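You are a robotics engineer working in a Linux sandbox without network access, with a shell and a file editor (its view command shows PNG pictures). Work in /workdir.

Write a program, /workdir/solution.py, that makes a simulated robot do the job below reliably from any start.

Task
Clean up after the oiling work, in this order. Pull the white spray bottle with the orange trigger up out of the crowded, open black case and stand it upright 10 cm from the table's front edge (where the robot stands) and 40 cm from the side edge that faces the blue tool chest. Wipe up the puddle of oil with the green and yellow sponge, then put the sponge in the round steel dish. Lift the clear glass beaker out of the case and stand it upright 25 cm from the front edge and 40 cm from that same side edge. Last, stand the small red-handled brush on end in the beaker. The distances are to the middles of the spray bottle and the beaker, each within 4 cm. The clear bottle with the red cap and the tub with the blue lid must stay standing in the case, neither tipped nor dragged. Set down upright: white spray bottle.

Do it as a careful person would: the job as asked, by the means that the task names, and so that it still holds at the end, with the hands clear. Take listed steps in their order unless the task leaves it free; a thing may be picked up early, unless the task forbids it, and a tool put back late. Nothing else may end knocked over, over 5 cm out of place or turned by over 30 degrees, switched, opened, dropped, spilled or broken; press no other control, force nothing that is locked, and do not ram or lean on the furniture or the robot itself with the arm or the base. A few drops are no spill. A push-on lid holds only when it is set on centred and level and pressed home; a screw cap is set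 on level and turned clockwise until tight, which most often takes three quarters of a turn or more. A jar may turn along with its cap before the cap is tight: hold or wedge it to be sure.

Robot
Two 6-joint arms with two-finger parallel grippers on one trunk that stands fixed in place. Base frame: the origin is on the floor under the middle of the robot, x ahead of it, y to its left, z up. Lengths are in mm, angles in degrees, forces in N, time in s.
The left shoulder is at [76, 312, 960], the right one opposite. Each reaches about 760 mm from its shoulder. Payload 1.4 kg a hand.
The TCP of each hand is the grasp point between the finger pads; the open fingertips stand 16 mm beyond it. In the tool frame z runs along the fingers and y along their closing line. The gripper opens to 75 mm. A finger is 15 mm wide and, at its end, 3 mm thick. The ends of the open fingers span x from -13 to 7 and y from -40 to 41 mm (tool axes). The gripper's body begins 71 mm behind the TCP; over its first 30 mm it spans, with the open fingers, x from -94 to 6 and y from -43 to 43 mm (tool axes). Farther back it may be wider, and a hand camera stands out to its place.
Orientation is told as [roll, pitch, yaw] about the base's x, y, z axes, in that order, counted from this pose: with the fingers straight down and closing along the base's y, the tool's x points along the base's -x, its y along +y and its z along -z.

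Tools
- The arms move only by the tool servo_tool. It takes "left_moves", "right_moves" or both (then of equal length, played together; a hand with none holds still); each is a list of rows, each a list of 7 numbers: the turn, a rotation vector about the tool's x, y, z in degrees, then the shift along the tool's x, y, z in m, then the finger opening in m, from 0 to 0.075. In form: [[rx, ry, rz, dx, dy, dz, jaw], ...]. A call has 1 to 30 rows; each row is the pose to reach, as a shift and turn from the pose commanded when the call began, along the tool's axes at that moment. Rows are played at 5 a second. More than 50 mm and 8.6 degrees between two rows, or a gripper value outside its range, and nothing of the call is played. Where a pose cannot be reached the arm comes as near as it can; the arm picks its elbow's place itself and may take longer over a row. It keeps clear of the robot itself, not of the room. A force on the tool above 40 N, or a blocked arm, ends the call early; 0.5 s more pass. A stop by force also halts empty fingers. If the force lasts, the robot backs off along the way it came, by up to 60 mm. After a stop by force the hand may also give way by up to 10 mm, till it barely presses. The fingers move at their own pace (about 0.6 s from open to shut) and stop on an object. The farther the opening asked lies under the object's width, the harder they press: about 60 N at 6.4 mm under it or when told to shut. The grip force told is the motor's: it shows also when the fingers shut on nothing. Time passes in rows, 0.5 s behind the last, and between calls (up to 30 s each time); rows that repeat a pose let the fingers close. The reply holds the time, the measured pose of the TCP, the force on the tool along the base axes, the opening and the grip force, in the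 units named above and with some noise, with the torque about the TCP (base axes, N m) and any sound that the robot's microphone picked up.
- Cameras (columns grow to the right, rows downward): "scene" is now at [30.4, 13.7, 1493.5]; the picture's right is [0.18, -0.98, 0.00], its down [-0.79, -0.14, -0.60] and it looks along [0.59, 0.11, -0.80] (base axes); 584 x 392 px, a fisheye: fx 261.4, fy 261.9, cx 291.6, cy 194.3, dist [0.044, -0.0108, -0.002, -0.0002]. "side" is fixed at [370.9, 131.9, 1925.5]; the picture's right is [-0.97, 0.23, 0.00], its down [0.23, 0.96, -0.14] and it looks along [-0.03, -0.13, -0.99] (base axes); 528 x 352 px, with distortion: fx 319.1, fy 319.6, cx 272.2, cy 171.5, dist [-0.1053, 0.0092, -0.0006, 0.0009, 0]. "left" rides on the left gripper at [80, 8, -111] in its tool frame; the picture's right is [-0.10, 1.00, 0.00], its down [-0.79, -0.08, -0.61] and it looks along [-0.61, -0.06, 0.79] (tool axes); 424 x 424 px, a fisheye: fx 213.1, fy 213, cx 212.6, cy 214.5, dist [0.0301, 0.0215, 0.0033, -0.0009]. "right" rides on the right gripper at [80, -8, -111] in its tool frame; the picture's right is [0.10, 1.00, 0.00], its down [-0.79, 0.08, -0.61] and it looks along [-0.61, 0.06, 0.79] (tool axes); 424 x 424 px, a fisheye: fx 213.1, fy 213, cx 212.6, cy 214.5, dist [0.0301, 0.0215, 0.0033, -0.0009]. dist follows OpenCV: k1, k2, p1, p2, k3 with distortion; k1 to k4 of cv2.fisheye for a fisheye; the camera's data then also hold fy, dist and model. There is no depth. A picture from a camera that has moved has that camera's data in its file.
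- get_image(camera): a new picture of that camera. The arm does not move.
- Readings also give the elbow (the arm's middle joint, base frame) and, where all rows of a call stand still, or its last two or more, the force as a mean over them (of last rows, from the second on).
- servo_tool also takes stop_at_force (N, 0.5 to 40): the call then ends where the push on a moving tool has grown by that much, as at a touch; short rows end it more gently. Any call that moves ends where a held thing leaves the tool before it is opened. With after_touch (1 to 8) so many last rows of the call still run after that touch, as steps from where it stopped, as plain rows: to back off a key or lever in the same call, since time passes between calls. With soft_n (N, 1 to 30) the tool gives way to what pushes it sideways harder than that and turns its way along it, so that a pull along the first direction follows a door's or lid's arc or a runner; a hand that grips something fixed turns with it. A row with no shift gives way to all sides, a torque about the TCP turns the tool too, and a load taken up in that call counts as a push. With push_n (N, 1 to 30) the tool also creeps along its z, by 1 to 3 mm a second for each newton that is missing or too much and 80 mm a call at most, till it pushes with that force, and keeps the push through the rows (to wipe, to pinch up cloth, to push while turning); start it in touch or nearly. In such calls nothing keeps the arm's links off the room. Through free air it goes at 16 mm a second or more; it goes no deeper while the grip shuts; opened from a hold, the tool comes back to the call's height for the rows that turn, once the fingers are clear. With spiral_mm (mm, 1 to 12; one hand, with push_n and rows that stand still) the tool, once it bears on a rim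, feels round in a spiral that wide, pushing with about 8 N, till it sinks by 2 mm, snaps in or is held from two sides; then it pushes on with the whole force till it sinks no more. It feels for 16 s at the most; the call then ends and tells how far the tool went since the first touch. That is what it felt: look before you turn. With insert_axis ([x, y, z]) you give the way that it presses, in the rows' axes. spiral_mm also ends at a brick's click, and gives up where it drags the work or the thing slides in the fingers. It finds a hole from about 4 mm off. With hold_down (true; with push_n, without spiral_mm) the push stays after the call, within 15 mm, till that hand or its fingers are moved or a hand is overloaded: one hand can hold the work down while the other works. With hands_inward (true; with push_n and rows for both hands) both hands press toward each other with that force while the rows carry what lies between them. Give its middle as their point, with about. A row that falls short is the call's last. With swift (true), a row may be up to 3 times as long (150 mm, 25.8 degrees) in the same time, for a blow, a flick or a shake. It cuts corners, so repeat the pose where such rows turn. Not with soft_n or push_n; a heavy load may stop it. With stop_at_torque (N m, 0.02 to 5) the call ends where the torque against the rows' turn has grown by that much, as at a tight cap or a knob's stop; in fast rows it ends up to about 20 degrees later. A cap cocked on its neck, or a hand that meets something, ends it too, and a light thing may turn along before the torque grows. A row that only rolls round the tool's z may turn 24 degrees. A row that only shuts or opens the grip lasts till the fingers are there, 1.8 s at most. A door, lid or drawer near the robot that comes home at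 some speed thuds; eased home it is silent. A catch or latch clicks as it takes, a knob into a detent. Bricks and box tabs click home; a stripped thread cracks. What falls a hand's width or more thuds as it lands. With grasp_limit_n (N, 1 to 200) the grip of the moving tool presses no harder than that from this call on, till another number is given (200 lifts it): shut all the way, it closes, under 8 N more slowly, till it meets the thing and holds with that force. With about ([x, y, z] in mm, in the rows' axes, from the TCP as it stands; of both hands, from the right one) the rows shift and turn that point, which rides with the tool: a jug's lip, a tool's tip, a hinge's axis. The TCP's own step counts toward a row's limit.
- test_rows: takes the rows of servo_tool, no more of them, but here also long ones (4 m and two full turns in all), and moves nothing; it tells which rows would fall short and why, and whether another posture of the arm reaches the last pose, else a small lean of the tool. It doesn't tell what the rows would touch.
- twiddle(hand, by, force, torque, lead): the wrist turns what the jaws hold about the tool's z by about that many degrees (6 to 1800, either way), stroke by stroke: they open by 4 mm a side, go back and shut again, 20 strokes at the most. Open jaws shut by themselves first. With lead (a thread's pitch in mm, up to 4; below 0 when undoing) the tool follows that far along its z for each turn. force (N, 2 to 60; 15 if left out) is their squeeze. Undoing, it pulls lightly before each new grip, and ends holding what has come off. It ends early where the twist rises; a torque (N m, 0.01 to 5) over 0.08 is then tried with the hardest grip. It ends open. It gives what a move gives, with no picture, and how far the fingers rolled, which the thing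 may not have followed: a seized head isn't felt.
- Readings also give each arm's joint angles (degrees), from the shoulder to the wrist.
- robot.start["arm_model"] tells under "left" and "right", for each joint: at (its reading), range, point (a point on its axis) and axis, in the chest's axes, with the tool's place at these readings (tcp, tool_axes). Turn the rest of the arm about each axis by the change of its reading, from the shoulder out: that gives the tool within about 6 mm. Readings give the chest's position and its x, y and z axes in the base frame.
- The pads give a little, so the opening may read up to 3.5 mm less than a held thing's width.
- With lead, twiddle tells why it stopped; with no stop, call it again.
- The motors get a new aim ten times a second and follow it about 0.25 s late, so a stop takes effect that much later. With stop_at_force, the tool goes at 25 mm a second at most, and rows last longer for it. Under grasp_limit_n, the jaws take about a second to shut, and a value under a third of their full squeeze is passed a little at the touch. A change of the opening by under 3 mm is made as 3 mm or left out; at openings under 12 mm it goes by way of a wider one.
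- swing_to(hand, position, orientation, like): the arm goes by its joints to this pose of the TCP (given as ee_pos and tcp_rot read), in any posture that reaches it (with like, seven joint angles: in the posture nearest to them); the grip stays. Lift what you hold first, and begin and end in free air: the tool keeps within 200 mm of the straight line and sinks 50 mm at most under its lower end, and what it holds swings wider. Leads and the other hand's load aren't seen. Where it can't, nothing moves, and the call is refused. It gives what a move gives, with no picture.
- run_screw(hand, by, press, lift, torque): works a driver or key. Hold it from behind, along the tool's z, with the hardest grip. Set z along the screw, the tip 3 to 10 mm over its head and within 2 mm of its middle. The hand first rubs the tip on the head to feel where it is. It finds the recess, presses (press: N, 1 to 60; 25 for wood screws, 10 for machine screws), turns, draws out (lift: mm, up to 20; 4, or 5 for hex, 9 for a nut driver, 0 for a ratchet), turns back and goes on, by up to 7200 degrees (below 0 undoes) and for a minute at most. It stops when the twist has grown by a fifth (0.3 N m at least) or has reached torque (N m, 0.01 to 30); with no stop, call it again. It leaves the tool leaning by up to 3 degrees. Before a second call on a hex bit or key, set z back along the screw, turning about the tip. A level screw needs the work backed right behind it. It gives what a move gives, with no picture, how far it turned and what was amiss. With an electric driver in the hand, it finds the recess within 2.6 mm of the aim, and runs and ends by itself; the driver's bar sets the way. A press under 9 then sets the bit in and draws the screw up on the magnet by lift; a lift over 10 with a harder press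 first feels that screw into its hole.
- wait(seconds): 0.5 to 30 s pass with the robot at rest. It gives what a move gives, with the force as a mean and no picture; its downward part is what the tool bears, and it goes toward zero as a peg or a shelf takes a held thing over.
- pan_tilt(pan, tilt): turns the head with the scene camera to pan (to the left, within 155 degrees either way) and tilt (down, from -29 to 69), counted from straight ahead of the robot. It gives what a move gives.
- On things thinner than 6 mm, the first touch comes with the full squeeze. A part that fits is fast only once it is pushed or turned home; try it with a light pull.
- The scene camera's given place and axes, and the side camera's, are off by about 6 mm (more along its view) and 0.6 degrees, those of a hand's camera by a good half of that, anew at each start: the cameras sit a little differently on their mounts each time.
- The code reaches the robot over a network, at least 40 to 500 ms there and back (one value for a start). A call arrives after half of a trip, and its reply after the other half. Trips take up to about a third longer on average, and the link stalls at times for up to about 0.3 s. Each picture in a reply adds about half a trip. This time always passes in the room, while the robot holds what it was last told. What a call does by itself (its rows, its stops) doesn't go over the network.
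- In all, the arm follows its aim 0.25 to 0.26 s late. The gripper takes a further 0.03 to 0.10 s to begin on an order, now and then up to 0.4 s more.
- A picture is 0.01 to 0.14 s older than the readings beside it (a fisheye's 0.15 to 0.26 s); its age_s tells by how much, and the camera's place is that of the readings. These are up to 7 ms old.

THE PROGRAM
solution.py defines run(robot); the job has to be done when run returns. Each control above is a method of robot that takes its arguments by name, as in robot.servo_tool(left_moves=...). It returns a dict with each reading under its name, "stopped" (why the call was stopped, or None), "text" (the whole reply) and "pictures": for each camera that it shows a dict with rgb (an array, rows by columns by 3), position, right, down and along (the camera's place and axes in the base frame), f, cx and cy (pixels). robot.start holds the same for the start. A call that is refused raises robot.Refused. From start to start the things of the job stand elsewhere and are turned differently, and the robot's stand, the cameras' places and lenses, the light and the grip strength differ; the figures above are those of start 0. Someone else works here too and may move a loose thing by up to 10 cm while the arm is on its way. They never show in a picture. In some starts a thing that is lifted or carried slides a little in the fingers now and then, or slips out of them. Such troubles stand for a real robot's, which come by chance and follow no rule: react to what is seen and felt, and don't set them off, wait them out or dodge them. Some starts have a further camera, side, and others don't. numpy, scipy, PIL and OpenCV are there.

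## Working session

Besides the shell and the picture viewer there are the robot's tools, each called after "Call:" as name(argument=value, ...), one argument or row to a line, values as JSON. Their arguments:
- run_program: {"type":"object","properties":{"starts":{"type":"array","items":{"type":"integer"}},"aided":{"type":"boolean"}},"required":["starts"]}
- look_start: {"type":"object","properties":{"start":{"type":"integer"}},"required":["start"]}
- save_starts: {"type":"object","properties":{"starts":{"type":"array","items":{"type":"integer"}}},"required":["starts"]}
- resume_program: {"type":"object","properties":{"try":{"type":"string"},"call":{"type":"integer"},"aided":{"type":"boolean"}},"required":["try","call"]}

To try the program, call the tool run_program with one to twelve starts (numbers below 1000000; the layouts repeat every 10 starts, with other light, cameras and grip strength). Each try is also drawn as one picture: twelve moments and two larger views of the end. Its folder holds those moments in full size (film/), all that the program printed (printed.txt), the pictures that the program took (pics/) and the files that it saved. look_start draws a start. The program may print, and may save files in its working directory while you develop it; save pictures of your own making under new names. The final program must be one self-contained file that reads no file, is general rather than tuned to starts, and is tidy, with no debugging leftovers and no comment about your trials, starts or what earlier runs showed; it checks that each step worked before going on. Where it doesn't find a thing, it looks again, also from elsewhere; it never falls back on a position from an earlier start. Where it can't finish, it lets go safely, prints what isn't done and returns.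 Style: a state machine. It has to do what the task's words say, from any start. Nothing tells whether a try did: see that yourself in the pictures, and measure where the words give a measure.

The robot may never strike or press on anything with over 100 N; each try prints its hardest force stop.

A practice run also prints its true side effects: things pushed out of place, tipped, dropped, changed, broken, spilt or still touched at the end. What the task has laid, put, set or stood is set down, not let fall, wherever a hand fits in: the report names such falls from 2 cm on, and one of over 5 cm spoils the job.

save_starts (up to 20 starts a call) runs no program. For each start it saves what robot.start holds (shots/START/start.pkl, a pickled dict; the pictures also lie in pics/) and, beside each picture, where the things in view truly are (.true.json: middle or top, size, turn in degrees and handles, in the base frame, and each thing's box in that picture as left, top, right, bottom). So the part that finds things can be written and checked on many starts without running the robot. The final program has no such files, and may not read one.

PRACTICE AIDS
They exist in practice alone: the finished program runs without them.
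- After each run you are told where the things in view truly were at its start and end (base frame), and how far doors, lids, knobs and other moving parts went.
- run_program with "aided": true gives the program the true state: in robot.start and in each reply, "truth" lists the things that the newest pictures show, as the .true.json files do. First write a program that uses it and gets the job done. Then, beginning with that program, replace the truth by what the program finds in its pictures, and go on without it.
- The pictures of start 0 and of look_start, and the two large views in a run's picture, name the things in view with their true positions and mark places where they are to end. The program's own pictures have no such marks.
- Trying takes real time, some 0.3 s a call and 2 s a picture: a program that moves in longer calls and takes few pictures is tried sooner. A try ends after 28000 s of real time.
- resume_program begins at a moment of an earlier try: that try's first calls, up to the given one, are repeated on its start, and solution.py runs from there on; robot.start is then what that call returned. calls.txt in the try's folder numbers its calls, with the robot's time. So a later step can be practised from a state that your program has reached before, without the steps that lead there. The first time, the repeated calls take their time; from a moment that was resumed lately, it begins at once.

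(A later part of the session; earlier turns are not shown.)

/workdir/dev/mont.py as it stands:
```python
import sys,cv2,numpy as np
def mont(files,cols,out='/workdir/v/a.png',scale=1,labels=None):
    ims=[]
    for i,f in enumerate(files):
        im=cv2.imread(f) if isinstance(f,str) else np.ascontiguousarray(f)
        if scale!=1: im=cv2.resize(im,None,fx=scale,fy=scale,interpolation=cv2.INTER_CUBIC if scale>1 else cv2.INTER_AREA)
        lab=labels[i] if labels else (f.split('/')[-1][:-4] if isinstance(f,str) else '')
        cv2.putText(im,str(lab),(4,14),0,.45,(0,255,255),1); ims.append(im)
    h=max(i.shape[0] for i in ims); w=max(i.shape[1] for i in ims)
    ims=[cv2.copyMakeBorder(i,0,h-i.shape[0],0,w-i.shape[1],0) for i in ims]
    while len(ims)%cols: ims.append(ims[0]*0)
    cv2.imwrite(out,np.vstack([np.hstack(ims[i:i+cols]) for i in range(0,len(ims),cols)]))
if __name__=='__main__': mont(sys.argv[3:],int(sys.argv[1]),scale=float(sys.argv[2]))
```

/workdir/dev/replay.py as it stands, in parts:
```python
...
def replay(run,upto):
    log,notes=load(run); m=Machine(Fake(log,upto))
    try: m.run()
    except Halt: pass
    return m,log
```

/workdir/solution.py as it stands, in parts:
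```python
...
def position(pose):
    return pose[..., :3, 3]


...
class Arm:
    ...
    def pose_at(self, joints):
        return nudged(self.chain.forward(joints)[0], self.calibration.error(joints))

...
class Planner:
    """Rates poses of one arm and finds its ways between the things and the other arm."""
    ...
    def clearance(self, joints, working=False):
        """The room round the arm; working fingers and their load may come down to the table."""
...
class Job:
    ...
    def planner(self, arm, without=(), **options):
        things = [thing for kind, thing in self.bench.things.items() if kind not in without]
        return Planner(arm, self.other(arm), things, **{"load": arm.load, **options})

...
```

```bash
cd /workdir && cat src/60_job.py
```

```text
# ------------------------------------------------------------------ handling

@dataclass(frozen=True, eq=False)
class Handling:
    """How a kind of thing is taken and set down.

    stances: (yaw, place, cost) of the upright tool in the thing's frame; the place turns with the
        yaw. leans, rolls: how the tool may be tilted from there, across and along its closing line.
    jaw: the opening before and after. widths: between which openings the thing is held.
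    hover, near: from how high over the grip the hand takes its first and its last look.
    lift, drop: how high the thing is after the grasp, and before it goes down where it belongs.
    """
    stances: list
    leans: range
    jaw: float
    force: float
    widths: tuple
    hover: float
    near: float
    lift: float
    drop: float
    rolls: tuple = (0,)

    @cached_property
    def grips(self):
        """The tool's poses in the thing's frame; tilted fingers shut as low as upright ones."""
        poses = []
        for (yaw, place, _), lean, roll in itertools.product(self.stances, self.leans, self.rolls):
            tilted = turn(roll, 0, 0) @ tool_pose([0, 0, 0], 0, lean) @ shift(4, 0, 0)
            lowest = transform(tilted, finger_points(10))[:, 2].min()
            sideways = transform(tilted, [[0, 0, 12]])[0, 1]
            poses.append(turn(0, 0, yaw) @ shift(place) @ shift(0, -sideways, -16 - lowest) @ tilted)
        return np.array(poses)

    @cached_property
    def costs(self):
        return np.array([cost + (lean / 45) ** 2 + (roll / 7) ** 2 for (*_, cost), lean, roll
                         in itertools.product(self.stances, self.leans, self.rolls)])


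HANDLING = {
    SPRAY: Handling(
        stances=[(yaw, (0, 0, 208), 0) for yaw in (0, 180)], leans=range(-30, 31, 10),
        jaw=54, force=60, widths=(15, 30), hover=65, near=42, lift=45, drop=45),
    SPONGE: Handling(
        stances=[(yaw, (x, 0, 26), -x / 40) for yaw in (0, 180) for x in (0, -18)],
        leans=range(-20, 46, 5),
        jaw=OPEN, force=12, widths=(20, 69), hover=70, near=34, lift=45, drop=68),
    BEAKER: Handling(
        stances=[(yaw, (0, y, 86), 0) for yaw in range(0, 360, 15) for y in (-34, 34)],
        leans=range(-20, 31, 10),
        jaw=36, force=30, widths=(1.5, 12), hover=75, near=36, lift=45, drop=45),
    BRUSH: Handling(
        stances=[(0, (-54, 0, 18), 0), (180, (54, 0, 18), 0),
                 (0, (26, 0, 18), 0.8), (180, (-26, 0, 18), 0.8)],
        leans=range(-30, 51, 10), rolls=(-10, 0, 10),
        jaw=51, force=45, widths=(12, 43), hover=60, near=24, lift=45, drop=140),
}
# How much awkwardness it is worth to set a thing aside and take it anew, for each time in turn.
REGRASP_COSTS = (1.9, 4.0, 12.0)
SEARCH_SPOTS = ((150, 150), (350, 150), (150, 400), (350, 400), (150, 650), (350, 650))


class Job:
    """The two arms at the bench, and what they can do there."""

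    def __init__(self, robot):
        self.link = Link(robot)
        self.left, self.right = self.arms = Arm(self.link, "left"), Arm(self.link, "right")
        self.bench = None
        self.variety = 0.0
        self.random = np.random.default_rng(0)

    def cheapest(self, costs, complaint):
        """The index of the least cost; after troubles, nearly as good choices get their turn."""
        if not np.isfinite(costs).any():
            raise Trouble(complaint)
        return (costs + self.variety * self.random.random(costs.shape)).argmin()

    # ---- moving

    def other(self, arm):
        return self.left if arm is self.right else self.right

    def planner(self, arm, without=(), **options):
        things = [thing for kind, thing in self.bench.things.items() if kind not in without]
        return Planner(arm, self.other(arm), things, **{"load": arm.load, **options})

    def travel(self, arm, pose):
        arm.sweep(self.planner(arm).way_to_posture(arm.solve(pose)[0]), step=24 if arm.load else 36)
        arm.settle(pose, 3)

    def park(self, arm):
        if abs(arm.joints - arm.parked).max() > 6:
            arm.sweep(self.planner(arm).way_to_posture(arm.parked))

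    def rise(self, arm, height):
        """Go up, leaning outwards about the load's foot or the fingers where the wrist asks for it."""
        foot = transform(arm.pose, arm.load.points)[:, 2].min() if arm.load else arm.pose[2, 3]
        arm.creep(arm.eased(raised(arm.pose, height), arm.pose[2, 3] - foot), 17, 4)

    # ---- seeing

    def survey(self, pan):
        """Clear the head camera's sight and find the table and the things on it."""
        self.link.call("pan_tilt", pan=pan, tilt=58)
        for arm in self.arms:
            if abs(arm.joints - arm.parked).max() > 6:
                x, y, z = position(arm.pose)
                arm.follow(tool_pose([x, y, max(z + 40, 1000)], 0, 20))
                arm.sweep(np.linspace(arm.joints, arm.parked, 20))
        self.bench = Bench([self.link.picture("scene") for _ in range(2)])

    def overview(self):
        """A picture from the head, with both arms out of its way."""
        for arm in self.arms:
            self.park(arm)
        return self.link.picture("scene")

    def view_from_hand(self, arm, target, earlier=()):
        """A picture of a point, clear of tall things and from a side that earlier views lack."""
        azimuth = arm.chain.azimuth(target)
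        choices = list(itertools.product(range(-90, 91, 15), (0, 15, 30, 45), (130, 180, 230)))
        aside = -100 if arm.load else -25
        poses = np.array([tool_pose(target, azimuth + yaw, lean) @ shift(aside, 0, -back)
                          for yaw, lean, back in choices])
        costs = self.planner(arm).rate(poses, room=60 if arm.calibration.fixes else 120, working=False)
        costs += [(yaw / 150) ** 2 + (lean / 60) ** 2 + ((back - 200) / 120) ** 2
                  for yaw, lean, back in choices]
        cameras = transform(poses, HAND_BALLS[-3:-2, :3])
        for view in earlier:
            costs += 3 * shortfall(norm(cameras[:, 0] - position(view.pose)), 250)
        sight_lines = target + np.linspace(0, 1, 12)[:, None] * (cameras - target)
        for thing in self.bench.things.values():
            if thing.kind in (SPRAY, BOTTLE) and thing.distance(target) > 5:
                costs += shortfall(np.maximum(thing.distance(sight_lines).min(1), 0), 35)
        self.travel(arm, poses[self.cheapest(costs, f"the {arm.name} hand has no place to look from")])
        return arm.look(self.bench.table)

    def look_into_case(self):
        """Locate all that stands in the case, from several sides."""
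        bench, views = self.bench, []
        case = bench.things[CASE]
        for _ in range(4):
            views.append(self.view_from_hand(self.left, bench.gap_in_case() + 20 * UP, views))
            missing = [kind for kind in (BOTTLE, SPRAY, TUB, BEAKER)
                       if not bench.sight(kind, views, case.place, 150)]
            if len(views) > 1 and not missing:
                return
        for kind in missing:
            self.find(self.left, kind)

    def find_nearby(self, arm, kind):
        """Look for a thing where it was, and from a second side if it is not just there.

        Gives the views that show it, or none.
        """
        bench, views = self.bench, []
        while kind in bench.things and len(views) < 2:
            expected = bench.things[kind]
            views.append(self.view_from_hand(arm, transform(expected.pose, kind.hull).mean(0), views))
            if bench.refresh(kind, views) and (len(views) > 1 or bench.things[kind].agrees(expected)):
                return views
        return []

    def find(self, arm, kind):
        """Look for a thing: where it was, then from the head, then all over the table."""
        bench = self.bench
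        if self.find_nearby(arm, kind) or bench.sight(kind, [self.overview()]) and self.find_nearby(arm, kind):
            return
        for spot in SEARCH_SPOTS:
            place = bench.table.spot(*spot)
            if norm(place - arm.chain.points[0, :2]) < 680:
                view = self.view_from_hand(arm, at_height(place, TABLE_Z + 60))
                if bench.sight(kind, [view], place, 220) and self.find_nearby(arm, kind):
                    return
        raise Trouble(f"the {kind.name} is nowhere in sight")

    # ---- choosing grips and places

    def rate_grips(self, arm, kind, poses, chosen=np.s_[:]):
        """How awkward it is to take a thing at each of these poses with each of its grips."""
        handling = HANDLING[kind]
        inside = kind is SPONGE and self.bench.in_place(kind)
        planner = self.planner(arm, (kind, DISH) if inside else (kind,), jaw=handling.jaw, load=None)
        tools = poses[..., None, :, :] @ handling.grips[chosen]
        return handling.costs[chosen] + planner.rate(tools) + planner.rate(raised(tools, 28))

    def rate_goals(self, arm, kind, grip, near=None):
        """The poses in which a thing may end, and how awkward each is with this grip."""
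        handling = HANDLING[kind]
        goals, costs = self.bench.goals(kind)
        planner = self.planner(arm, (kind, DISH) if kind is SPONGE else (kind,), jaw=handling.jaw, load=None)
        tools = goals @ grip
        costs = costs + planner.rate(tools, near=near) + planner.rate(raised(tools, handling.drop - 18))
        if kind is BRUSH:
            costs += planner.rate(tools @ shift(0, 0, -45))
        return goals, costs

    def choose_grip(self, arm, kind, regrasp):
        """The grip with which a thing is best taken and brought to its goal, if need be in two goes."""
        handling, pose = HANDLING[kind], self.bench.things[kind].pose
        costs = self.rate_grips(arm, kind, pose)
        totals = costs + regrasp
        for index in np.argsort(costs):
            if costs[index] < totals.min() + self.variety:
                grip = handling.grips[index]
                onward = self.rate_goals(arm, kind, grip, arm.solve(pose @ grip)[0])[1].min()
                totals[index] = min(totals[index], costs[index] + onward)
        index = self.cheapest(totals, f"the {arm.name} hand has no grip for the {kind.name}")
        note('grip', kind.name, costs[index].round(2), totals[index].round(2), handling.grips[index][:3].ravel()) #DEV
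        return handling.grips[index]

    def choose_rest(self, arm):
        """A free pose for the load from which a better grip brings it to its goal, and its cost."""
        kind, grip = arm.load.kind, arm.load.grip
        handling = HANDLING[kind]
        onward = np.full(len(handling.grips), np.inf)
        for index in np.argsort(handling.costs)[:56]:
            onward[index] = self.rate_goals(arm, kind, handling.grips[index])[1].min()
        chosen = np.argsort(onward + handling.costs)[:8]
        rests, costs = self.bench.free_poses(kind, position(arm.pose @ invert(grip))[:2])
        if not len(rests):
            raise Trouble(f"there is no free place for the {kind.name}")
        planner = self.planner(arm, jaw=handling.jaw, load=None)
        costs = costs + planner.rate(rests @ grip, near=arm.joints) + planner.rate(raised(rests @ grip, 28))
        costs += (self.rate_grips(arm, kind, rests, chosen) + onward[chosen]).min(1)
        index = self.cheapest(costs, f"the {arm.name} hand cannot bring the {kind.name} to its place")
        note('rest', costs[index].round(2), position(rests[index]), yaw_of(rests[index])) #DEV
        return rests[index]

    # ---- taking and setting down

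    def holds(self, arm):
        least, most = HANDLING[arm.load.kind].widths
        return least < arm.read("finger_gap") < most

    def check_hold(self, arm):
        if not self.holds(arm):
            raise Trouble(f"the {arm.load.kind.name} is not between the fingers")

    def keeps_place(self, arm, kind):
        """Look at a thing under the hand; tells whether it is still where it was."""
        bench, expected = self.bench, self.bench.things[kind]
        if not bench.refresh(kind, [arm.look(bench.table)]):
            raise Trouble(f"the {kind.name} is not where it was")
        return bench.things[kind].agrees(expected)

    def approach(self, arm, kind, regrasp):
        """Bring the open fingers just over a thing, following it if it moves; gives their grip."""
        things, handling = self.bench.things, HANDLING[kind]
        for _ in range(4):
            grip = self.choose_grip(arm, kind, regrasp)
            self.travel(arm, arm.eased(raised(things[kind].pose @ grip, handling.hover), 0))
            if self.keeps_place(arm, kind):
                arm.jaw = handling.jaw
                arm.creep(arm.eased(raised(things[kind].pose @ grip, handling.near), 0), 20, 2)
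                if self.keeps_place(arm, kind):
                    return grip
                self.rise(arm, handling.hover - handling.near)
        raise Trouble(f"the {kind.name} does not keep its place")

    def straddle(self, arm, grip):
        """Get the fingers round the sponge, which is nearly as wide as they open.

        One finger goes down first, well outside it, and nudges it so that the other has room.
        """
        sponge, ways = self.bench.things[SPONGE], []
        pose = sponge.pose @ grip
        for side in (-1, 1):
            outwards = side * pose[:3, 1]
            tip = transform(pose, [[0, side * OPEN / 2, 16]])[0]
            rolled = shift(tip) @ turn(21 * np.cross(UP, outwards)) @ shift(-tip) @ pose
            ways.append([shift(across * outwards + up * UP) @ base for base, across, up in (
                (rolled, 6, 32), (rolled, 6, 10), (rolled, -8.5, 10), (pose, -7, 5), (pose, -4, 0))])
        costs = self.planner(arm, (SPONGE,)).rate(np.array(ways)).sum(1)
        note('straddle', costs) #DEV
        if np.isfinite(costs).any():
            *way, last = ways[costs.argmin()]
            for waypoint in way:
                arm.creep(waypoint, 11, 2)
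                note('  at', difference(arm.pose, waypoint)) #DEV
            self.bench.things[SPONGE] = replace(sponge, pose=last @ invert(grip))

    def take(self, arm, kind, regrasp=REGRASP_COSTS[0]):
        """Grasp a thing and lift it."""
        bench, handling = self.bench, HANDLING[kind]
        grip = self.approach(arm, kind, regrasp)
        if kind is SPONGE:
            self.straddle(arm, grip)
        else:
            arm.settle(arm.eased(raised(bench.things[kind].pose @ grip, handling.near), 0), 1.2)
        pose = bench.things[kind].pose @ grip
        arm.descend(pose)
        note('settled', difference(arm.pose, pose), arm.read('ft_force')) #DEV
        arm.load = Load(kind, invert(bench.things.pop(kind).pose) @ arm.pose)
        arm.set_jaw(0, grasp_limit_n=handling.force)
        note('shut', difference(arm.pose, pose), arm.read('ft_force'), arm.read('finger_gap'), arm.read('finger_force')) #DEV
        self.check_hold(arm)
        self.rise(arm, handling.lift)
        self.check_hold(arm)

    def carry(self, arm, pose, height):
        """Bring the load over a pose; what may topple stays upright and low on the way."""
        tool = pose @ arm.load.grip
        above = arm.eased(raised(tool, height), tool[2, 3] - TABLE_Z)
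        if arm.load.kind in SPOTS:
            arm.sweep(self.planner(arm).level_way(above), step=20)
            arm.settle(above, 3)
        else:
            self.travel(arm, above)
        self.check_hold(arm)

    def touch_down(self, arm, pose):
        """Lower the load until it bears on something; tells how far over this pose that is."""
        start = arm.pose
        height, lag = start[2, 3] - pose[2, 3], 0.0
        foot = pose[2, 3] - TABLE_Z
        arm.settle(arm.eased(raised(pose, height), foot))
        while lag < np.clip(height + 5, 7, 22) and height > -25:
            depth = np.clip(height - 12, 5, 14)
            arm.follow(arm.eased(raised(pose, height - depth), foot), step=5)
            sunk = height - (arm.pose[2, 3] - pose[2, 3])
            height -= sunk
            lag = lag + depth - sunk if sunk < 0.45 * depth else 0.0
        note('down', round(lag, 1), difference(arm.pose, pose), arm.read('ft_force')) #DEV
        if abs(height) > 22:
            arm.creep(start, 17, 4)
            raise Trouble(f"the {arm.load.kind.name} does not come to rest at the right height")
        arm.follow(raised(arm.pose, 0.7 * lag))
        return height

    def let_go(self, arm):
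        """Open the fingers and withdraw them, noting where the load was left."""
        kind = arm.load.kind
        pose = arm.pose @ invert(arm.load.grip)
        arm.load = None
        middle = transform(pose, kind.hull).mean(0)[:2]
        if kind is BRUSH and abs(pose[2, 0]) > 0.7 and norm(middle - self.bench.target(kind)) < 40:
            kind, pose = UPRIGHT_BRUSH, self.bench.things[BEAKER].pose
        place = position(pose)[:2]
        self.bench.things[kind] = Thing(kind, raised(on_table(*place, yaw_of(pose)),
                                                     self.bench.floor(kind, place)))
        if kind is UPRIGHT_BRUSH:
            arm.set_jaw(HANDLING[BRUSH].jaw)
            arm.creep(arm.pose @ shift(0, 0, -45), 20, 4)
        else:
            arm.set_jaw(HANDLING[kind].jaw)
            self.rise(arm, HANDLING[kind].hover)
        arm.jaw = OPEN

    def set_down(self, arm, pose):
        self.touch_down(arm, pose @ arm.load.grip)
        self.check_hold(arm)
        self.let_go(arm)

    def set_aside(self, arm):
        """Set the load down on bare wood, turned so that it can be taken with a better grip."""
        rest = self.choose_rest(arm)
        self.carry(arm, rest, HANDLING[arm.load.kind].lift)
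        arm.look(self.bench.table)
        self.set_down(arm, rest)

    def deliver(self, arm, limit):
        """Set the load down where it belongs; False if that costs over a limit with this grip."""
        kind = arm.load.kind
        for _ in range(4):
            goals, costs = self.rate_goals(arm, kind, arm.load.grip, arm.joints)
            note('goal', kind.name, costs.min().round(2)) #DEV
            if not costs.min() < limit:
                return False
            index = self.cheapest(costs, f"the {kind.name} cannot be brought to its place")
            self.carry(arm, goals[index], HANDLING[kind].drop)
            self.aim(arm)
            fresh, costs = self.rate_goals(arm, kind, arm.load.grip)
            if np.isfinite(costs[index]) and norm(position(fresh[index] - goals[index])) < 15:
                self.set_down(arm, fresh[index])
                return True
        raise Trouble(f"the place for the {kind.name} does not keep still")

    def aim(self, arm):
        """Look again before the load goes down: at the table and at what it is to go into."""
        bench, kind = self.bench, arm.load.kind
        view = arm.look(bench.table)
        if kind is SPONGE and not bench.refresh(DISH, [view]):
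            raise Trouble("the dish is not where it was")
        if kind is BRUSH:
            views = self.find_nearby(self.other(arm), BEAKER)
            self.park(self.other(arm))
            if not (views and bench.in_place(BEAKER)):
                raise Trouble("the beaker is not at its place")
            views.append(self.link.picture("scene"))
            brush = locate_held_brush(views, arm.pose @ invert(arm.load.grip))
            note('held', round(brush.score, 2), difference(brush.pose @ shift(83, 0, 6), arm.pose @ invert(arm.load.grip) @ shift(83, 0, 6))) #DEV
            if brush.score > 0.3:
                arm.load = Load(kind, invert(brush.pose) @ arm.pose)

    def bring(self, arm, kind):
        """Take a thing, unless it is in the hand, and set it down where it belongs."""
        for regrasp in REGRASP_COSTS:
            if not arm.load:
                self.take(arm, kind, regrasp)
            if self.deliver(arm, regrasp + 0.4):
                return
            self.set_aside(arm)
        raise Trouble(f"no grip brings the {kind.name} to its place")

    # ---- wiping

    def wiping_path(self, arm, oil):
        """The tool's poses on a zigzag of the sponge over these places."""
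        planner, paths, costs = self.planner(arm), [], []
        for yaw in range(0, 360, 15):
            axes = on_table(*oil.mean(0)[:2], yaw)
            local = transform(invert(axes), oil)[:, :2]
            middle = (local.max(0) + local.min(0)) / 2
            half = np.maximum(np.ptp(local, axis=0) / 2 + 12 - [44, 28], 20)
            lanes = np.linspace(-half[1], half[1], 2 + int(half[1] / 18))
            corners = [(x * (-1) ** lane, y) for lane, y in enumerate(lanes) for x in (half[0], -half[0])]
            # Each corner may be drawn in towards the middle where something stands in its way.
            drawn_in = np.array(corners)[:, None] * np.linspace(1, 0, 8)[:, None] + middle
            tools = axes @ shift(at_height(drawn_in, 0)) @ arm.load.grip
            ratings = planner.rate(tools, room=28, near=arm.joints) + np.linspace(0, 4, 8)
            paths.append(tools[np.arange(len(corners)), ratings.argmin(1)])
            costs.append(ratings.min(1).mean())
        note('wipe', np.min(costs).round(2)) #DEV
        return paths[self.cheapest(np.array(costs), "the sponge cannot get at the oil")]

    def wipe(self, arm, oil):
        """Wipe once over these places with the sponge in the hand."""
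        path = self.wiping_path(arm, oil)
        self.travel(arm, raised(path[0], 40))
        self.check_hold(arm)
        for corner in raised(path[1:], self.touch_down(arm, path[0]) + 3):
            arm.creep(corner, 22, 8)
        self.rise(arm, 45)
        self.check_hold(arm)

    def look_for_oil(self, arm):
        """The places in and round the puddle that still show oil."""
        bench, views = self.bench, []
        for _ in range(3):
            views.append(self.view_from_hand(arm, bench.table.CELLS[bench.puddle > 0].mean(0), views))
            oil = bench.oil_left(views[-1])
            if oil is not None:
                return oil
        raise Trouble("the place of the puddle is hidden")
```

```bash
cd /workdir && tail -60 runs/019_start70/debug.txt | cut -c1-220; cat runs/019_start70/printed.txt | tail -20; cat dev/replay.py dev/wrap.py dev/force.py dev/sub.py
```

```text
160 left look False [53.9  0.8 12.4] jump [-0.  0.  0. -0. -0. -0.]
160 sight beaker 0.54 [471.3 254.1] 0.0 err [ 0.8  0.1 -0. ]
164 settled [-0.  -0.2 -0.1  0.3 -0.3 -0.3] [0.3 0.4 2.1]
165 shut [ 0.  -0.  -0.1 -0.9 -0.4 -0.5] [-0.1  0.1  2.6] 5.5 29.7
168 goal beaker 0.12
168 way 6 len 214 lack 9.0 gap 19.0 margin 14.8
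172 left look True [62.5  2.7 26.3] jump [-0.  -0.  -0.1 -0.1 -0.9 -0.3]
182 down 8.6 [-0.2 -0.2 -0.1  0.6 -0.7 -1.8] [ 3.9 -1.5  4. ]
190 left look True [68.   3.4 31.4] jump [-0.   0.  -0.   0.  -0.6 -0.4]
190 sight beaker 0.56 [549.2  97.7] 0.0 err [-0.2 -0.9 -0. ]
190 STATE BRUSH 311
190 way 1 len 856 lack 0.0 gap 27.8 margin 13.0
192 way 0 len 748 lack 0.0 gap 81.0 margin 18.0
195 right look True [80.6  1.4 24. ] jump [-0.1 -0.   0.2 -0.1  0.8 -0.3]
195 sight brush 0.99 [533.5 -44.7] 101.0 err [0.5 0.5 0. ]
195 grip brush FORCED 0 2.0413105242774336 [  1.   -0.   -0.  -50.   -0.   -1.   -0.2   2.1  -0.    0.2  -1.   19.1]
195 way 0 len 235 lack 0.0 gap 34.3 margin 17.5
198 right look True [80.9  2.2 16.5] jump [ 0.1 -0.3 -0.1  0.8  0.6  0.3]
198 sight brush 1.0 [534.2 -45.1] 101.0 err [1.2 0.2 0.5]
201 right look True [76.5  3.1 11.5] jump [ 0.1  0.1 -0.2 -0.2  0.   0.1]
201 sight brush 0.98 [533.5 -45.5] 102.0 err [ 0.5 -0.3  0.8]
207 settled [0.3 0.2 0.3 0.2 0.1 3. ] [-4.9 -1.6  8.1]
208 shut [ 0.2  0.3  0.4 -0.   0.3  0.7] [ 1.2 -0.1  8. ] 22.2 40.9
211 goal brush 1.38
211 way 2 len 385 lack 1.6 gap 19.1 margin 17.0
215 right look True [96.8  1.6  1.9] jump [-0.4  0.2 -0.2  0.9 -0.5 -3.1]
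215 way 1 len 594 lack 0.0 gap 30.0 margin 17.6
218 left look True [58.8  2.5 27.7] jump [ 0.1  0.   0.3 -0.4  0.7 -0.1]
218 sight beaker 0.48 [550.   95.9] 0.0 err [ 0.6 -2.7 -0. ]
218 way 1 len 594 lack 0.0 gap 33.9 margin 18.0
220 held 0.69 [-0.   2.1 -0.3 -3.6 -4.7 -6.5]
236 down 8.4 [ 0.6 -0.9  0.   0.8  1.  -1. ] [-1.1 -1.4  3.2]
241 way 7 len 923 lack 10.6 gap 7.4 margin 18.0
241 TROUBLE the right arm has no clear way
241 STATE RECOVER 405
241 STATE BRUSH 405
241 way 7 len 923 lack 10.6 gap 7.4 margin 18.0
241 TROUBLE the right arm has no clear way
241 STATE RECOVER 405
241 STATE BRUSH 405
241 way 7 len 923 lack 10.6 gap 7.4 margin 18.0
241 TROUBLE the right arm has no clear way
241 STATE RECOVER 405
241 STATE BRUSH 405
241 way 7 len 923 lack 10.6 gap 7.4 margin 18.0
241 TROUBLE the right arm has no clear way
241 STATE RECOVER 405
241 STATE BRUSH 405
241 way 7 len 923 lack 10.6 gap 7.4 margin 18.0
241 TROUBLE the right arm has no clear way
241 STATE RECOVER 405
241 STATE BRUSH 405
241 way 7 len 923 lack 10.6 gap 7.4 margin 18.0
241 TROUBLE the right arm has no clear way
241 STATE GIVE_UP 405
241 way 7 len 923 lack 10.6 gap 7.4 margin 18.0
241 TROUBLE the right arm has no clear way
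241 STATE GIVE_UP 405
241 way 7 len 923 lack 10.6 gap 7.4 margin 18.0
241 TROUBLE the right arm has no clear way
Trying to stand the brush in the beaker: the right arm has no clear way.
Trying to stand the brush in the beaker: the right arm has no clear way.
Trying to stand the brush in the beaker: the right arm has no clear way.
Trying to stand the brush in the beaker: the right arm has no clear way.
Trying to stand the brush in the beaker: the right arm has no clear way.
Trying to stand the brush in the beaker: the right arm has no clear way.
Trying to let go safely: the right arm has no clear way.
Trying to let go safely: the right arm has no clear way.
Not done: stand the brush in the beaker.
Not done: check that all of it still holds.
from lib import *
class Halt(BaseException): pass
class Fake:
    class Refused(Exception): pass
    def __init__(s,log,upto): s.log=log; s.i=0; s.start=log[0][2]; s.upto=upto
    def __getattr__(s,n):
        def g(**k):
            s.i+=1
            if s.i>s.upto: raise Halt
            assert s.log[s.i][0]==n,(s.i,n,s.log[s.i][0])
            return s.log[s.i][2]
        return g
def replay(run,upto):
    log,notes=load(run); m=Machine(Fake(log,upto))
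    try: m.run()
    except Halt: pass
    return m,log


# ---- development wrapper
import pickle as _pickle, sys as _sys, traceback as _tb
class _Rec:
    def __init__(s,r): s._r=r; s.start=r.start; s.Refused=r.Refused; s.log=[('start',{},r.start)]
    def __getattr__(s,n):
        f=getattr(s._r,n)
        def g(**k):
            r=f(**k); s.log.append((n,k,r)); return r
        return g
_NOTES=[]; _REC=None
def note(*a):
    with open('debug.txt','a') as f, np.printoptions(precision=1,suppress=True,linewidth=220):
        print(len(_REC.log)-1,*a,file=f)
def keep(kind,**k): _NOTES.append((len(_REC.log)-1,kind,k))
_run=run
def run(robot):
    global _REC
    _REC=_Rec(robot)
    try: _run(_REC)
    finally:
        _pickle.dump(_REC.log,open('log.pkl','wb')); _pickle.dump(_NOTES,open('notes.pkl','wb'))
_NAMES={SPRAY:'degreaser bottle',SPONGE:'sponge',BRUSH:'grease brush',DISH:'parts dish',BEAKER:'measuring beaker',BOTTLE:'white spirit bottle',TUB:'grease lid',CASE:'zip case'}
def _truth(name):
    for n,k,r in reversed(_REC.log):
        for t in r.get('truth') or []:
            if t['name']==name: return t
def _true_pose(job,kind):
    t=_truth(_NAMES[kind]); f=_truth('table front')
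    if not t or not f: return None
    x,y=t['centre'][:2]; yaw=t.get('yaw',0); a=np.radians(yaw)
    if kind is SPRAY: x+=6.5*np.cos(a); y+=6.5*np.sin(a); yaw+=180
    if kind is BEAKER: x-=2*np.cos(a); y-=2*np.sin(a); yaw=0
    c=np.array(f['top'][:2])-[150,894]
    return job.table.corner@shift(x-c[0],y-c[1],0)@turn(0,0,yaw)
def _error(job,thing):
    p=_true_pose(job,thing.kind) if thing.kind in _NAMES else None
    return None if p is None else np.r_[thing.place-position(p)[:2],wrap(yaw_of(thing.pose)-yaw_of(p))*(thing.kind.period==360)]


_choose=Job.choose_grip
def _forced(self,arm,kind,regrasp):
    if kind is BRUSH and regrasp<2:
        h=HANDLING[kind]; pose=self.bench.things[kind].pose; costs=self.rate_grips(arm,kind,pose)
        pick=int(abs(sum(self.link.robot.start['left_joint angles']))*10+.5)%3
        rolled=abs(h.grips[:,1,2])>0.05; ferrule=h.grips[:,0,3]>0
        costs=costs+10*~[rolled&~ferrule,rolled&ferrule,~rolled&ferrule][pick]
        note('grip',kind.name,'FORCED',pick,costs.min(),h.grips[costs.argmin()][:3].ravel())
        return h.grips[costs.argmin()]
    return _choose(self,arm,kind,regrasp)
Job.choose_grip=_forced
def sub(f,a,b,n=1):
    s=open(f).read(); assert s.count(a)>=1,(f,a)
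    if n==1: assert s.count(a)==1,(f,a,s.count(a))
    open(f,'w').write(s.replace(a,b))
def between(f,a,b,new):
    s=open(f).read(); i=s.index(a); j=s.index(b,i) if b else len(s); open(f,'w').write(s[:i]+new+s[j:])
H='src/00_head.py'; G='src/10_geom.py'; V='src/20_view.py'; T='src/30_things.py'; A='src/40_arm.py'; P='src/50_plan.py'; B='src/55_bench.py'; J='src/60_job.py'; M='src/70_machine.py'
```

```bash
cd /workdir && export OMP_NUM_THREADS=1 OPENBLAS_NUM_THREADS=1 && cat dev/lib.py && cat > dev/t_way.py <<'E'
from replay import *
import solution as S
m,log=replay('019_start70',241)
job=m.job; arm=job.right
np.set_printoptions(precision=1,suppress=True,linewidth=200)
print(arm.joints, arm.pose, arm.parked, arm.jaw)
pl=job.planner(arm)
js=np.linspace(arm.joints,arm.parked,40)
print(pl.clearance(js))
for k,t in job.bench.things.items():
    p=Planner(arm,job.left,[t]); print(k.name, t.place, p.clearance(js)[:14])
print(position(arm.pose_at(js))[:14])
E
python3 dev/t_way.py 2>&1 | tail -50
```

```text
import glob,sys,pickle,json,time,os
sys.path.insert(0,'/workdir/dev')
from mont import mont
exec(compile(''.join(open(f).read() for f in sorted(glob.glob('/workdir/src/*.py'))),'sol','exec'))
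np.set_printoptions(precision=1,suppress=True,linewidth=200)
def shot(s):
    d=pickle.load(open(f'/workdir/shots/{s}/start.pkl','rb')); T={}
    for f in glob.glob(f'/workdir/shots/{s}/pics/*.true.json'):
        for t in json.load(open(f))['things']: T[t['name']]=t
    return d,T
def true_corner(T): return np.array(T['table front']['top'][:2])-[150,894]
def load(run):
    log=pickle.load(open(f'/workdir/runs/{run}/log.pkl','rb')); notes=pickle.load(open(f'/workdir/runs/{run}/notes.pkl','rb')); return log,notes
def views_of(run):
    log,notes=load(run); poses={i:k['pose'] for i,kind,k in notes if kind=='view'}; out=[]
    for i,(n,k,r) in enumerate(log):
        if n=='get_image':
            v=View(r['pictures'][k['camera']]); v.name=k['camera']; v.index=i; v.truth={t['name']:t for t in r.get('truth',[])}
            if i in poses: v.pose=poses[i]
            out.append(v)
    return out
def bgr(v): return v.rgb.astype(np.uint8)[...,::-1].copy()
def rect(v,origin,ex,ey,xs,ys,gamma=1,line=20):
    P=origin+xs[None,:,None]*np.array(ex)+ys[:,None,None]*np.array(ey)
    im=cv2.remap(v.rgb,v.project(P).astype(np.float32),None,cv2.INTER_CUBIC); im=(255*(np.clip(im,0,255)/255)**gamma).astype(np.uint8)[...,::-1].copy()
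    if line:
      for a,ax in ((xs,0),(ys,1)):
        for val in range(int(np.ceil(a.min()/line))*line,int(a.max())+1,line):
            k=int(np.argmin(abs(a-val))); sl=im[::3,k] if ax==0 else im[k,::3]; sl[:]=(0,0,255) if val==0 else (255,200,0)
    return im
KINDS={'degreaser bottle':SPRAY,'sponge':SPONGE,'grease brush':BRUSH,'parts dish':DISH,'measuring beaker':BEAKER,'white spirit bottle':BOTTLE,'grease lid':TUB,'zip case':CASE}
def true_state(name,t):
    x,y=t['centre'][:2]; yaw=t.get('yaw',0); a=np.radians(yaw)
    if name=='degreaser bottle': x+=6.5*np.cos(a); y+=6.5*np.sin(a); yaw+=180
    if name=='measuring beaker': x-=2*np.cos(a); y-=2*np.sin(a)
    if name=='sponge':
        c=np.array(t['corners'])[:,:2]; yaw=np.nan
        for i in range(4):
            e=c[i]-c[i-1]
            if abs(norm(e)-89.5)<2.5: yaw=heading(e)
    return np.array([x,y,yaw])
def note(*a): pass
def keep(*a,**k): pass
def _error(*a): return None
Traceback (most recent call last):
  File "/workdir/dev/t_way.py", line 3, in <module>
    m,log=replay('019_start70',241)
          ~~~~~~^^^^^^^^^^^^^^^^^^^
  File "/workdir/dev/replay.py", line 15, in replay
    try: m.run()
         ~~~~~^^
  File "sol", line 1779, in run
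  File "sol", line 1871, in brush
  File "sol", line 1694, in bring
  File "sol", line 1580, in take
  File "sol", line 1546, in approach
  File "sol", line 1383, in travel
  File "sol", line 995, in settle
  File "sol", line 976, in follow
  File "sol", line 966, in play
  File "sol", line 900, in call
  File "/workdir/dev/replay.py", line 10, in g
    assert s.log[s.i][0]==n,(s.i,n,s.log[s.i][0])
           ^^^^^^^^^^^^^^^^
AssertionError: (198, 'servo_tool', 'get_image')
```

```bash
cd /workdir && cat src/20_view.py
```

```text
# ------------------------------------------------------------------ pictures

def blur(image, sigma):
    return cv2.GaussianBlur(image, (0, 0), sigma, borderType=cv2.BORDER_REFLECT)


def disc(radius):
    return cv2.getStructuringElement(cv2.MORPH_ELLIPSE, (2 * radius + 1,) * 2)


def sample(image, pixels):
    """The image at any array of (column, row) places; zero outside."""
    flat = np.asarray(pixels, np.float32).reshape(-1, 2)
    padded = np.pad(flat, ((0, -len(flat) % 1024), (0, 0))).reshape(-1, 1024, 2)
    values = cv2.remap(np.asarray(image, np.float32), padded, None, cv2.INTER_LINEAR)
    channels = image.shape[2:]
    return values.reshape((-1,) + channels)[:len(flat)].reshape(pixels.shape[:-1] + channels)


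def ramp(value, zero, one):
    """0 at zero, 1 at one, and straight in between."""
    return np.clip((value - zero) / (one - zero), 0, 1)


class View:
    """A fisheye picture with its camera's pose, and its colours relative to the table's wood."""

    def __init__(self, picture):
        self.rgb = picture["rgb"].astype(np.float32)
        self.focal = np.array([picture["f"], picture.get("fy", picture["f"])])
        self.centre = np.array([picture["cx"], picture["cy"]])
        self.distortion = np.asarray(picture.get("dist", np.zeros(4)), float)[:4]
        axes = np.stack([picture["right"], picture["down"], picture["along"]], 1)
        self.pose = shift(picture["position"]) @ turn(rotation_vector(axes))
        rows, columns = self.rgb.shape[:2]
        self.pixels = grid(np.arange(rows), np.arange(columns))[..., ::-1]
        self.open = (norm(self.pixels - self.centre) < 0.53 * columns).astype(np.float32)
        self.screen([])

    def _bend(self, angle):
        return 1 + angle ** 2 * np.polyval(self.distortion[::-1], angle ** 2)

    def project(self, points, pose=None):
        pose = self.pose if pose is None else pose
        local = (points - position(pose)) @ pose[:3, :3]
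        radius = np.hypot(local[..., 0], local[..., 1]) + 1e-9
        angle = np.minimum(np.arctan2(radius, local[..., 2]), 1.7)
        return local[..., :2] * (angle * self._bend(angle) / radius)[..., None] * self.focal \
            + self.centre

    def rays(self, pixels):
        offset = (pixels - self.centre) / self.focal
        radius = norm(offset) + 1e-9
        angle = radius
        for _ in range(6):
            angle = radius / self._bend(angle)
        local = np.concatenate([offset * (np.sin(angle) / radius)[..., None],
                                np.cos(angle)[..., None]], -1)
        return local @ self.pose[:3, :3].T

    def at(self, layer, points):
        return sample(layer, self.project(points))

    def _paint(self, image, points, value):
        outline = cv2.convexHull(self.project(points).round().astype(np.int32))
        cv2.fillConvexPoly(image, outline, value)
        cv2.polylines(image, [outline], True, value, 4)

    def hide(self, points):
        """Leave out what a body with these points covers; to be called before layers are read."""
        self._paint(self.open, points, 0)

    def screen(self, bodies):
        """From now on count what lies behind these convex bodies as out of sight."""
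        self.depth = np.full(self.open.shape, 1e4, np.float32)
        distances = [float(norm(body.mean(0) - position(self.pose))) for body in bodies]
        for index in np.argsort(distances)[::-1]:
            self._paint(self.depth, bodies[index], distances[index])

    def sees(self, points):
        """The pixels of points, and whether nothing known stands before them."""
        pixels = self.project(points)
        return pixels, norm(points - position(self.pose)) < sample(self.depth, pixels)

    def _wood_colour(self, image):
        """The colour of the pale pixels on the table; their hue is read where none is overexposed."""
        rays = self.rays(self.pixels[::2, ::2])
        reach = (TABLE_Z - self.pose[2, 3]) / np.minimum(rays[..., 2], -1e-3)
        x, y, _ = np.moveaxis(position(self.pose) + rays * reach[..., None], -1, 0)
        near = image[::2, ::2][(x > 200) & (x < 1000) & (abs(y) < 800)]
        near = near if len(near) > 200 else image.reshape(-1, 3)
        grey = near.mean(1)
        pale = near[grey > 0.72 * np.percentile(grey, 92)]
        wood = np.median(pale, 0)
        intact = pale[pale.max(1) < 250]
        if wood.max() > 250 and len(intact):
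            wood[1] = max(wood[1], wood[2] * np.median(intact[:, 1] / intact[:, 2]) ** 0.85)
            wood[0] = max(wood[0], wood[1] * np.median(
                intact[:, 0] / intact[:, 1] * (intact[:, 2] / intact[:, 1] * wood[1] / wood[2]) ** 0.45))
        return wood

    @cached_property
    def colour(self):
        """The logarithm of each channel over that of the wood; overexposed wood is filled in."""
        image = blur(self.rgb, 0.6) + 4
        red, green, blue = np.moveaxis(np.log(image / self._wood_colour(image)), -1, 0)
        clipped = ramp(image, 248, 255) * ramp(image[..., 2:], 257, 250)
        green += clipped[..., 1] * np.maximum(np.minimum(0.6 * blue, 0.1) - green, 0)
        red += clipped[..., 0] * np.maximum(np.minimum(green - 0.45 * (blue - green), 0.1) - red, 0)
        return np.dstack([red, green, blue])

    @cached_property
    def layers(self):
        """How much each pixel looks like each material, from 0 to 1."""
        light = self.colour.mean(2)
        red = self.colour[..., 0] - self.colour[..., 1]
        blue = self.colour[..., 2] - self.colour[..., 1]
        # The wood's grain cancels out in this mix.
        tinge = red + 0.45 * blue
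        lit = ramp(light, -2.6, -2.0)
        layers = {
            "wood": ramp(light, -0.6, -0.35) * ramp(light, 0.4, 0.25) * ramp(abs(blue), 0.17, 0.11)
            * ramp(abs(tinge), 0.08, 0.05),
            "green": ramp(red, -0.15, -0.45) * ramp(blue, 0.1, -0.05) * lit,
            "red": ramp(red, 0.15, 0.55) * ramp(blue, -0.25, -0.05) * lit,
            "orange": ramp(red, 0.05, 0.2) * ramp(blue, -0.2, -0.55) * lit,
            "foam": ramp(red + 0.75 * blue, -0.25, -0.31) * ramp(blue, 0.1, -0.05) * lit,
            "blue": ramp(blue - red, 0.29, 0.38) * ramp(blue, 0.1, 0.17) * ramp(light, -1.5, -1.1),
            "grey": ramp(blue - red, 0.06, 0.16) * ramp(blue - red, 0.5, 0.36)
            * ramp(light, -1.3, -0.9),
            "dark": ramp(light, -0.5, -1.2),
        }
        layers["oil"] = ramp(tinge, -0.025, -0.07) * ramp(blue, 0.03, -0.03) * ramp(light, -0.8, -0.6) \
            * (1 - cv2.dilate(blur(layers["foam"], 1.0), disc(4)))
        layers["white"] = layers["grey"] * ramp(light, -0.85, -0.5)
        layers["pale"] = np.maximum(layers["grey"], layers["orange"])
        layers["steel"] = ramp(blue - red, 0.08, 0.16) * ramp(blue - red, 0.5, 0.36) \
            * ramp(light, -1.5, -1.1)
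        levels = np.clip(60 * light + 200, 0, 255).astype(np.uint8)
        near, far = ((cv2.medianBlur(levels, width) - 200.0) / 60 for width in (11, 91))
        layers["gleam"] = ramp(light - near, 0.03, 0.3)
        layers["thread"] = ramp(near - light, 0.03, 0.2)
        shade = far - blur(light, 1.5)
        layers["shade"] = ramp(shade, 0.03, 0.12) * ramp(shade, 0.6, 0.4)
        return {name: (layer * self.open).astype(np.float32) for name, layer in layers.items()}

    @cached_property
    def edges(self):
        """The structure tensor of the brightness."""
        down, right = np.gradient(np.log(blur(self.rgb.mean(2), 0.7) + 25))
        return blur(np.dstack([right * right, right * down, down * down]), 1.0)

    def fingertip(self, expected):
        """The pixel of the fingertip near the expected one, if it stands out clearly."""
        zoom = 4
        steps = np.arange(-16, 16, 1 / zoom)
        light = sample(self.colour.mean(2), expected + grid(steps, steps)[..., ::-1])
        dark = light < -0.51
        labels = cv2.connectedComponents(dark.astype(np.uint8))[1]
        finger = dark & (labels == np.bincount(labels[-1][dark[-1]], minlength=2).argmax())
        top = finger.any(1).argmax()
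        if not 4 * zoom < top < len(steps) - 4 * zoom:
            return None
        beyond = light[top - 4 * zoom:top - zoom][:, finger[top + zoom]]
        if not 2 < finger[top + 3 * zoom].sum() / zoom < 7.5 or np.median(beyond) < -0.29:
            return None
        return expected + [steps[finger[top + 2 * zoom]].mean(), steps[top]]


def band_pass(values, mask, fine, wide):
    """The detail between two widths inside a mask, and the weight that it deserves."""
    mask = mask.astype(np.float32)
    near, far = blur(mask, fine), blur(mask, wide)
    detail = blur(values * mask, fine) / (near + 1e-3) - blur(values * mask, wide) / (far + 1e-3)
    return detail, np.clip(2 * near - 1, 0, 1) * mask


def fit_line(points, direction, within):
    """The point and direction of the line, near a direction, that most of the points lie on."""
    best = np.empty((0, 2))
    for angle in np.radians(np.arange(-within, within + 0.1, 0.25) + direction):
        across = points @ [-np.sin(angle), np.cos(angle)]
        order = np.sort(across)
        counts = np.searchsorted(order, order + 5) - np.arange(len(order))
        if counts.max() > len(best):
            best = points[abs(across - order[counts.argmax()] - 2.5) <= 2.5]
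    if len(best) < 60:
        raise Trouble("an edge of the table is not in sight")
    return best.mean(0), np.linalg.svd(best - best.mean(0), full_matrices=False)[2][0]


class Table:
    """The table top as the head camera sees it: its corner, its edges and its grain."""

    STEP = 2.5
    CELLS = at_height(grid(np.arange(100, 1100, STEP), np.arange(-750, 950, STEP)), TABLE_Z)
    COARSE, FINE = (2.8, 12.0), (1.2, 5.6)

    def __init__(self, views):
        self.grain = np.mean([view.at(self._grain(view), self.CELLS) for view in views], 0)
        wood = np.mean([view.at(view.layers["wood"], self.CELLS) for view in views], 0) > 0.6
        opened = cv2.morphologyEx(wood.astype(np.uint8), cv2.MORPH_OPEN, disc(2))
        count, labels, stats, _ = cv2.connectedComponentsWithStats(opened)
        if count < 2 or stats[1:, 4].max() * self.STEP ** 2 < 2e5:
            raise Trouble("the table is not in sight")
        top = labels == 1 + stats[1:, 4].argmax()
        front, along_front = fit_line(self._edge(top, 0), 90, 35)
        yaw = wrap(heading(along_front) - 90, 180)
        side, along_side = fit_line(self._edge(top, 1), yaw, 2)
        reach = np.linalg.solve(np.stack([along_front, -along_side], 1), side - front)[0]
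        # x runs inwards from the front edge, y inwards from the edge beside the tool chest.
        self.corner = on_table(*(front + reach * along_front), yaw)
        self.inside = transform(invert(self.corner), self.CELLS)[..., :2].min(-1)
        if (top & (self.inside < -20)).sum() > 400:
            raise Trouble("an edge of the table is hidden")
        self.wood = cv2.erode((wood & (self.inside > 0)).astype(np.uint8), disc(2)) > 0
        places = grid(np.arange(0, 560, 4), np.arange(0, 900, 4)).reshape(-1, 2)
        self.places = transform(self.corner, at_height(places, 0))[:, :2]

    @staticmethod
    def _grain(view):
        return 0.4 * view.colour[..., 1] + 0.6 * view.colour[..., 2]

    def _edge(self, top, axis):
        """The places where the top begins along an axis: the innermost steep fall of light."""
        light = np.moveaxis(np.exp(self.grain), axis, 0)
        top, cells = np.moveaxis(top, axis, 0), np.moveaxis(self.CELLS, axis, 0)
        points = []
        for column, first in enumerate(top.argmax(0)):
            if 6 < first < len(top) - 30 and top[first:first + 16, column].all():
                profile = light[first - 5:first + 16, column]
                level = np.median(profile[-5:])
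                below = np.flatnonzero(profile[:-5] < 0.8 * level)
                if len(below):
                    last = below[-1]
                    part = ramp(0.8 * level, profile[last], profile[last + 1] + 1e-6)
                    place = cells[first - 5 + last, column, :2].copy()
                    place[axis] += (part - 0.4) * self.STEP
                    points.append(place)
        if len(points) < 60:
            raise Trouble("an edge of the table is not in sight")
        return np.array(points)

    def spot(self, from_front, from_side):
        return transform(self.corner, [[from_front, from_side, 0]])[0, :2]

    def cell(self, places):
        return ((places[..., :2] - self.CELLS[0, 0, :2]) / self.STEP)[..., ::-1]

    def register(self, view, search):
        """The camera pose under which the view's grain lies on the table's, and how sure that is.

        With search, turns of several degrees are tried first. Returns None without a good match.
        """
        reach = norm(self.CELLS[..., :2] - position(view.pose)[:2])
        steep = reach < 2.3 * (view.pose[2, 3] - TABLE_Z)
        rows, columns = np.nonzero(steep & self.wood)
        if len(rows) < 1500:
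            return None
        window = np.s_[rows.min():rows.max() + 1, columns.min():columns.max() + 1]
        cells, usable, reference = self.CELLS[window], (steep & self.wood)[window], self.grain[window]
        wood = cv2.erode((view.layers["wood"] > 0.5).astype(np.uint8), disc(2))
        image = np.dstack([blur(self._grain(view), 0.8), wood])

        def laid_flat(pose, widths):
            seen = sample(image, view.project(cells, pose))
            return band_pass(seen[..., 0], usable & (seen[..., 1] > 0.9), *widths)

        pose = view.pose
        if search:
            pose = self._search_turn(pose, cells, *laid_flat(pose, self.COARSE))
        prior = np.diag([1 / 5.0 ** 2] * 3 + [1 / 25.0 ** 2] * 3)
        for widths in [self.COARSE] * 4 + [self.FINE] * 6:
            seen, weight = laid_flat(pose, widths)
            used = weight > 0.3
            if used.sum() < 1200:
                return None
            known = band_pass(reference, weight > 0, *widths)[0]
            seen *= known[used].std() / (seen[used].std() + 1e-9)
            slope = np.stack(np.gradient((seen + known) / 2, self.STEP), -1)[used]
            rays = cells[used] - position(pose)
            slope = np.column_stack([slope, -(slope * rays[:, :2]).sum(1) / rays[:, 2]])
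            jacobian = np.hstack([np.radians(np.cross(rays, slope)), slope])
            miss = (seen - known)[used]
            scale = 1.48 * np.median(abs(miss)) + 1e-6
            trust = weight[used] / (1 + (miss / 2 / scale) ** 2) ** 2 / (3.5 * widths[0] * scale) ** 2
            information = jacobian.T * trust @ jacobian + prior
            pull = jacobian.T * trust @ miss - prior @ difference(pose, view.pose)
            step = 1.3 * np.linalg.solve(information, pull)
            pose = nudged(pose, step)
        match = np.corrcoef(np.clip(seen[used], -0.04, 0.04), np.clip(known[used], -0.04, 0.04))[0, 1]
        view.match = match, abs(step).max(), used.sum() #DEV
        return (pose, np.linalg.inv(information)) if match > 0.55 and abs(step).max() < 0.6 else None

    def _search_turn(self, pose, cells, seen, weight):
        """The turn of the camera, in coarse steps, under which the grain matches best."""
        chosen = np.flatnonzero(weight > 0.5)
        if len(chosen) < 500:
            return pose
        chosen = chosen[::max(1, len(chosen) // 1200)]
        values = np.clip(seen.ravel()[chosen], -0.04, 0.04)
        rays = cells.reshape(-1, 3)[chosen] - position(pose)
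        steps = np.arange(-7.5, 7.6, 1.25)
        turns = grid(steps, steps, steps).reshape(-1, 3)
        pivot = transform(pose, [[0, 0, 135]])[0]
        poses = shift(pivot) @ turn(turns) @ shift(-pivot) @ pose
        rays = transform(turn(turns), rays)
        origins = position(poses)[:, None]
        places = origins + rays * ((TABLE_Z - origins[..., 2]) / rays[..., 2])[..., None]
        known, known_weight = band_pass(self.grain, self.wood, *self.COARSE)
        known = sample(np.clip(known, -0.04, 0.04) * known_weight, self.cell(places))
        return poses[np.argmax(known @ values / (norm(known) + 1e-3))]
```

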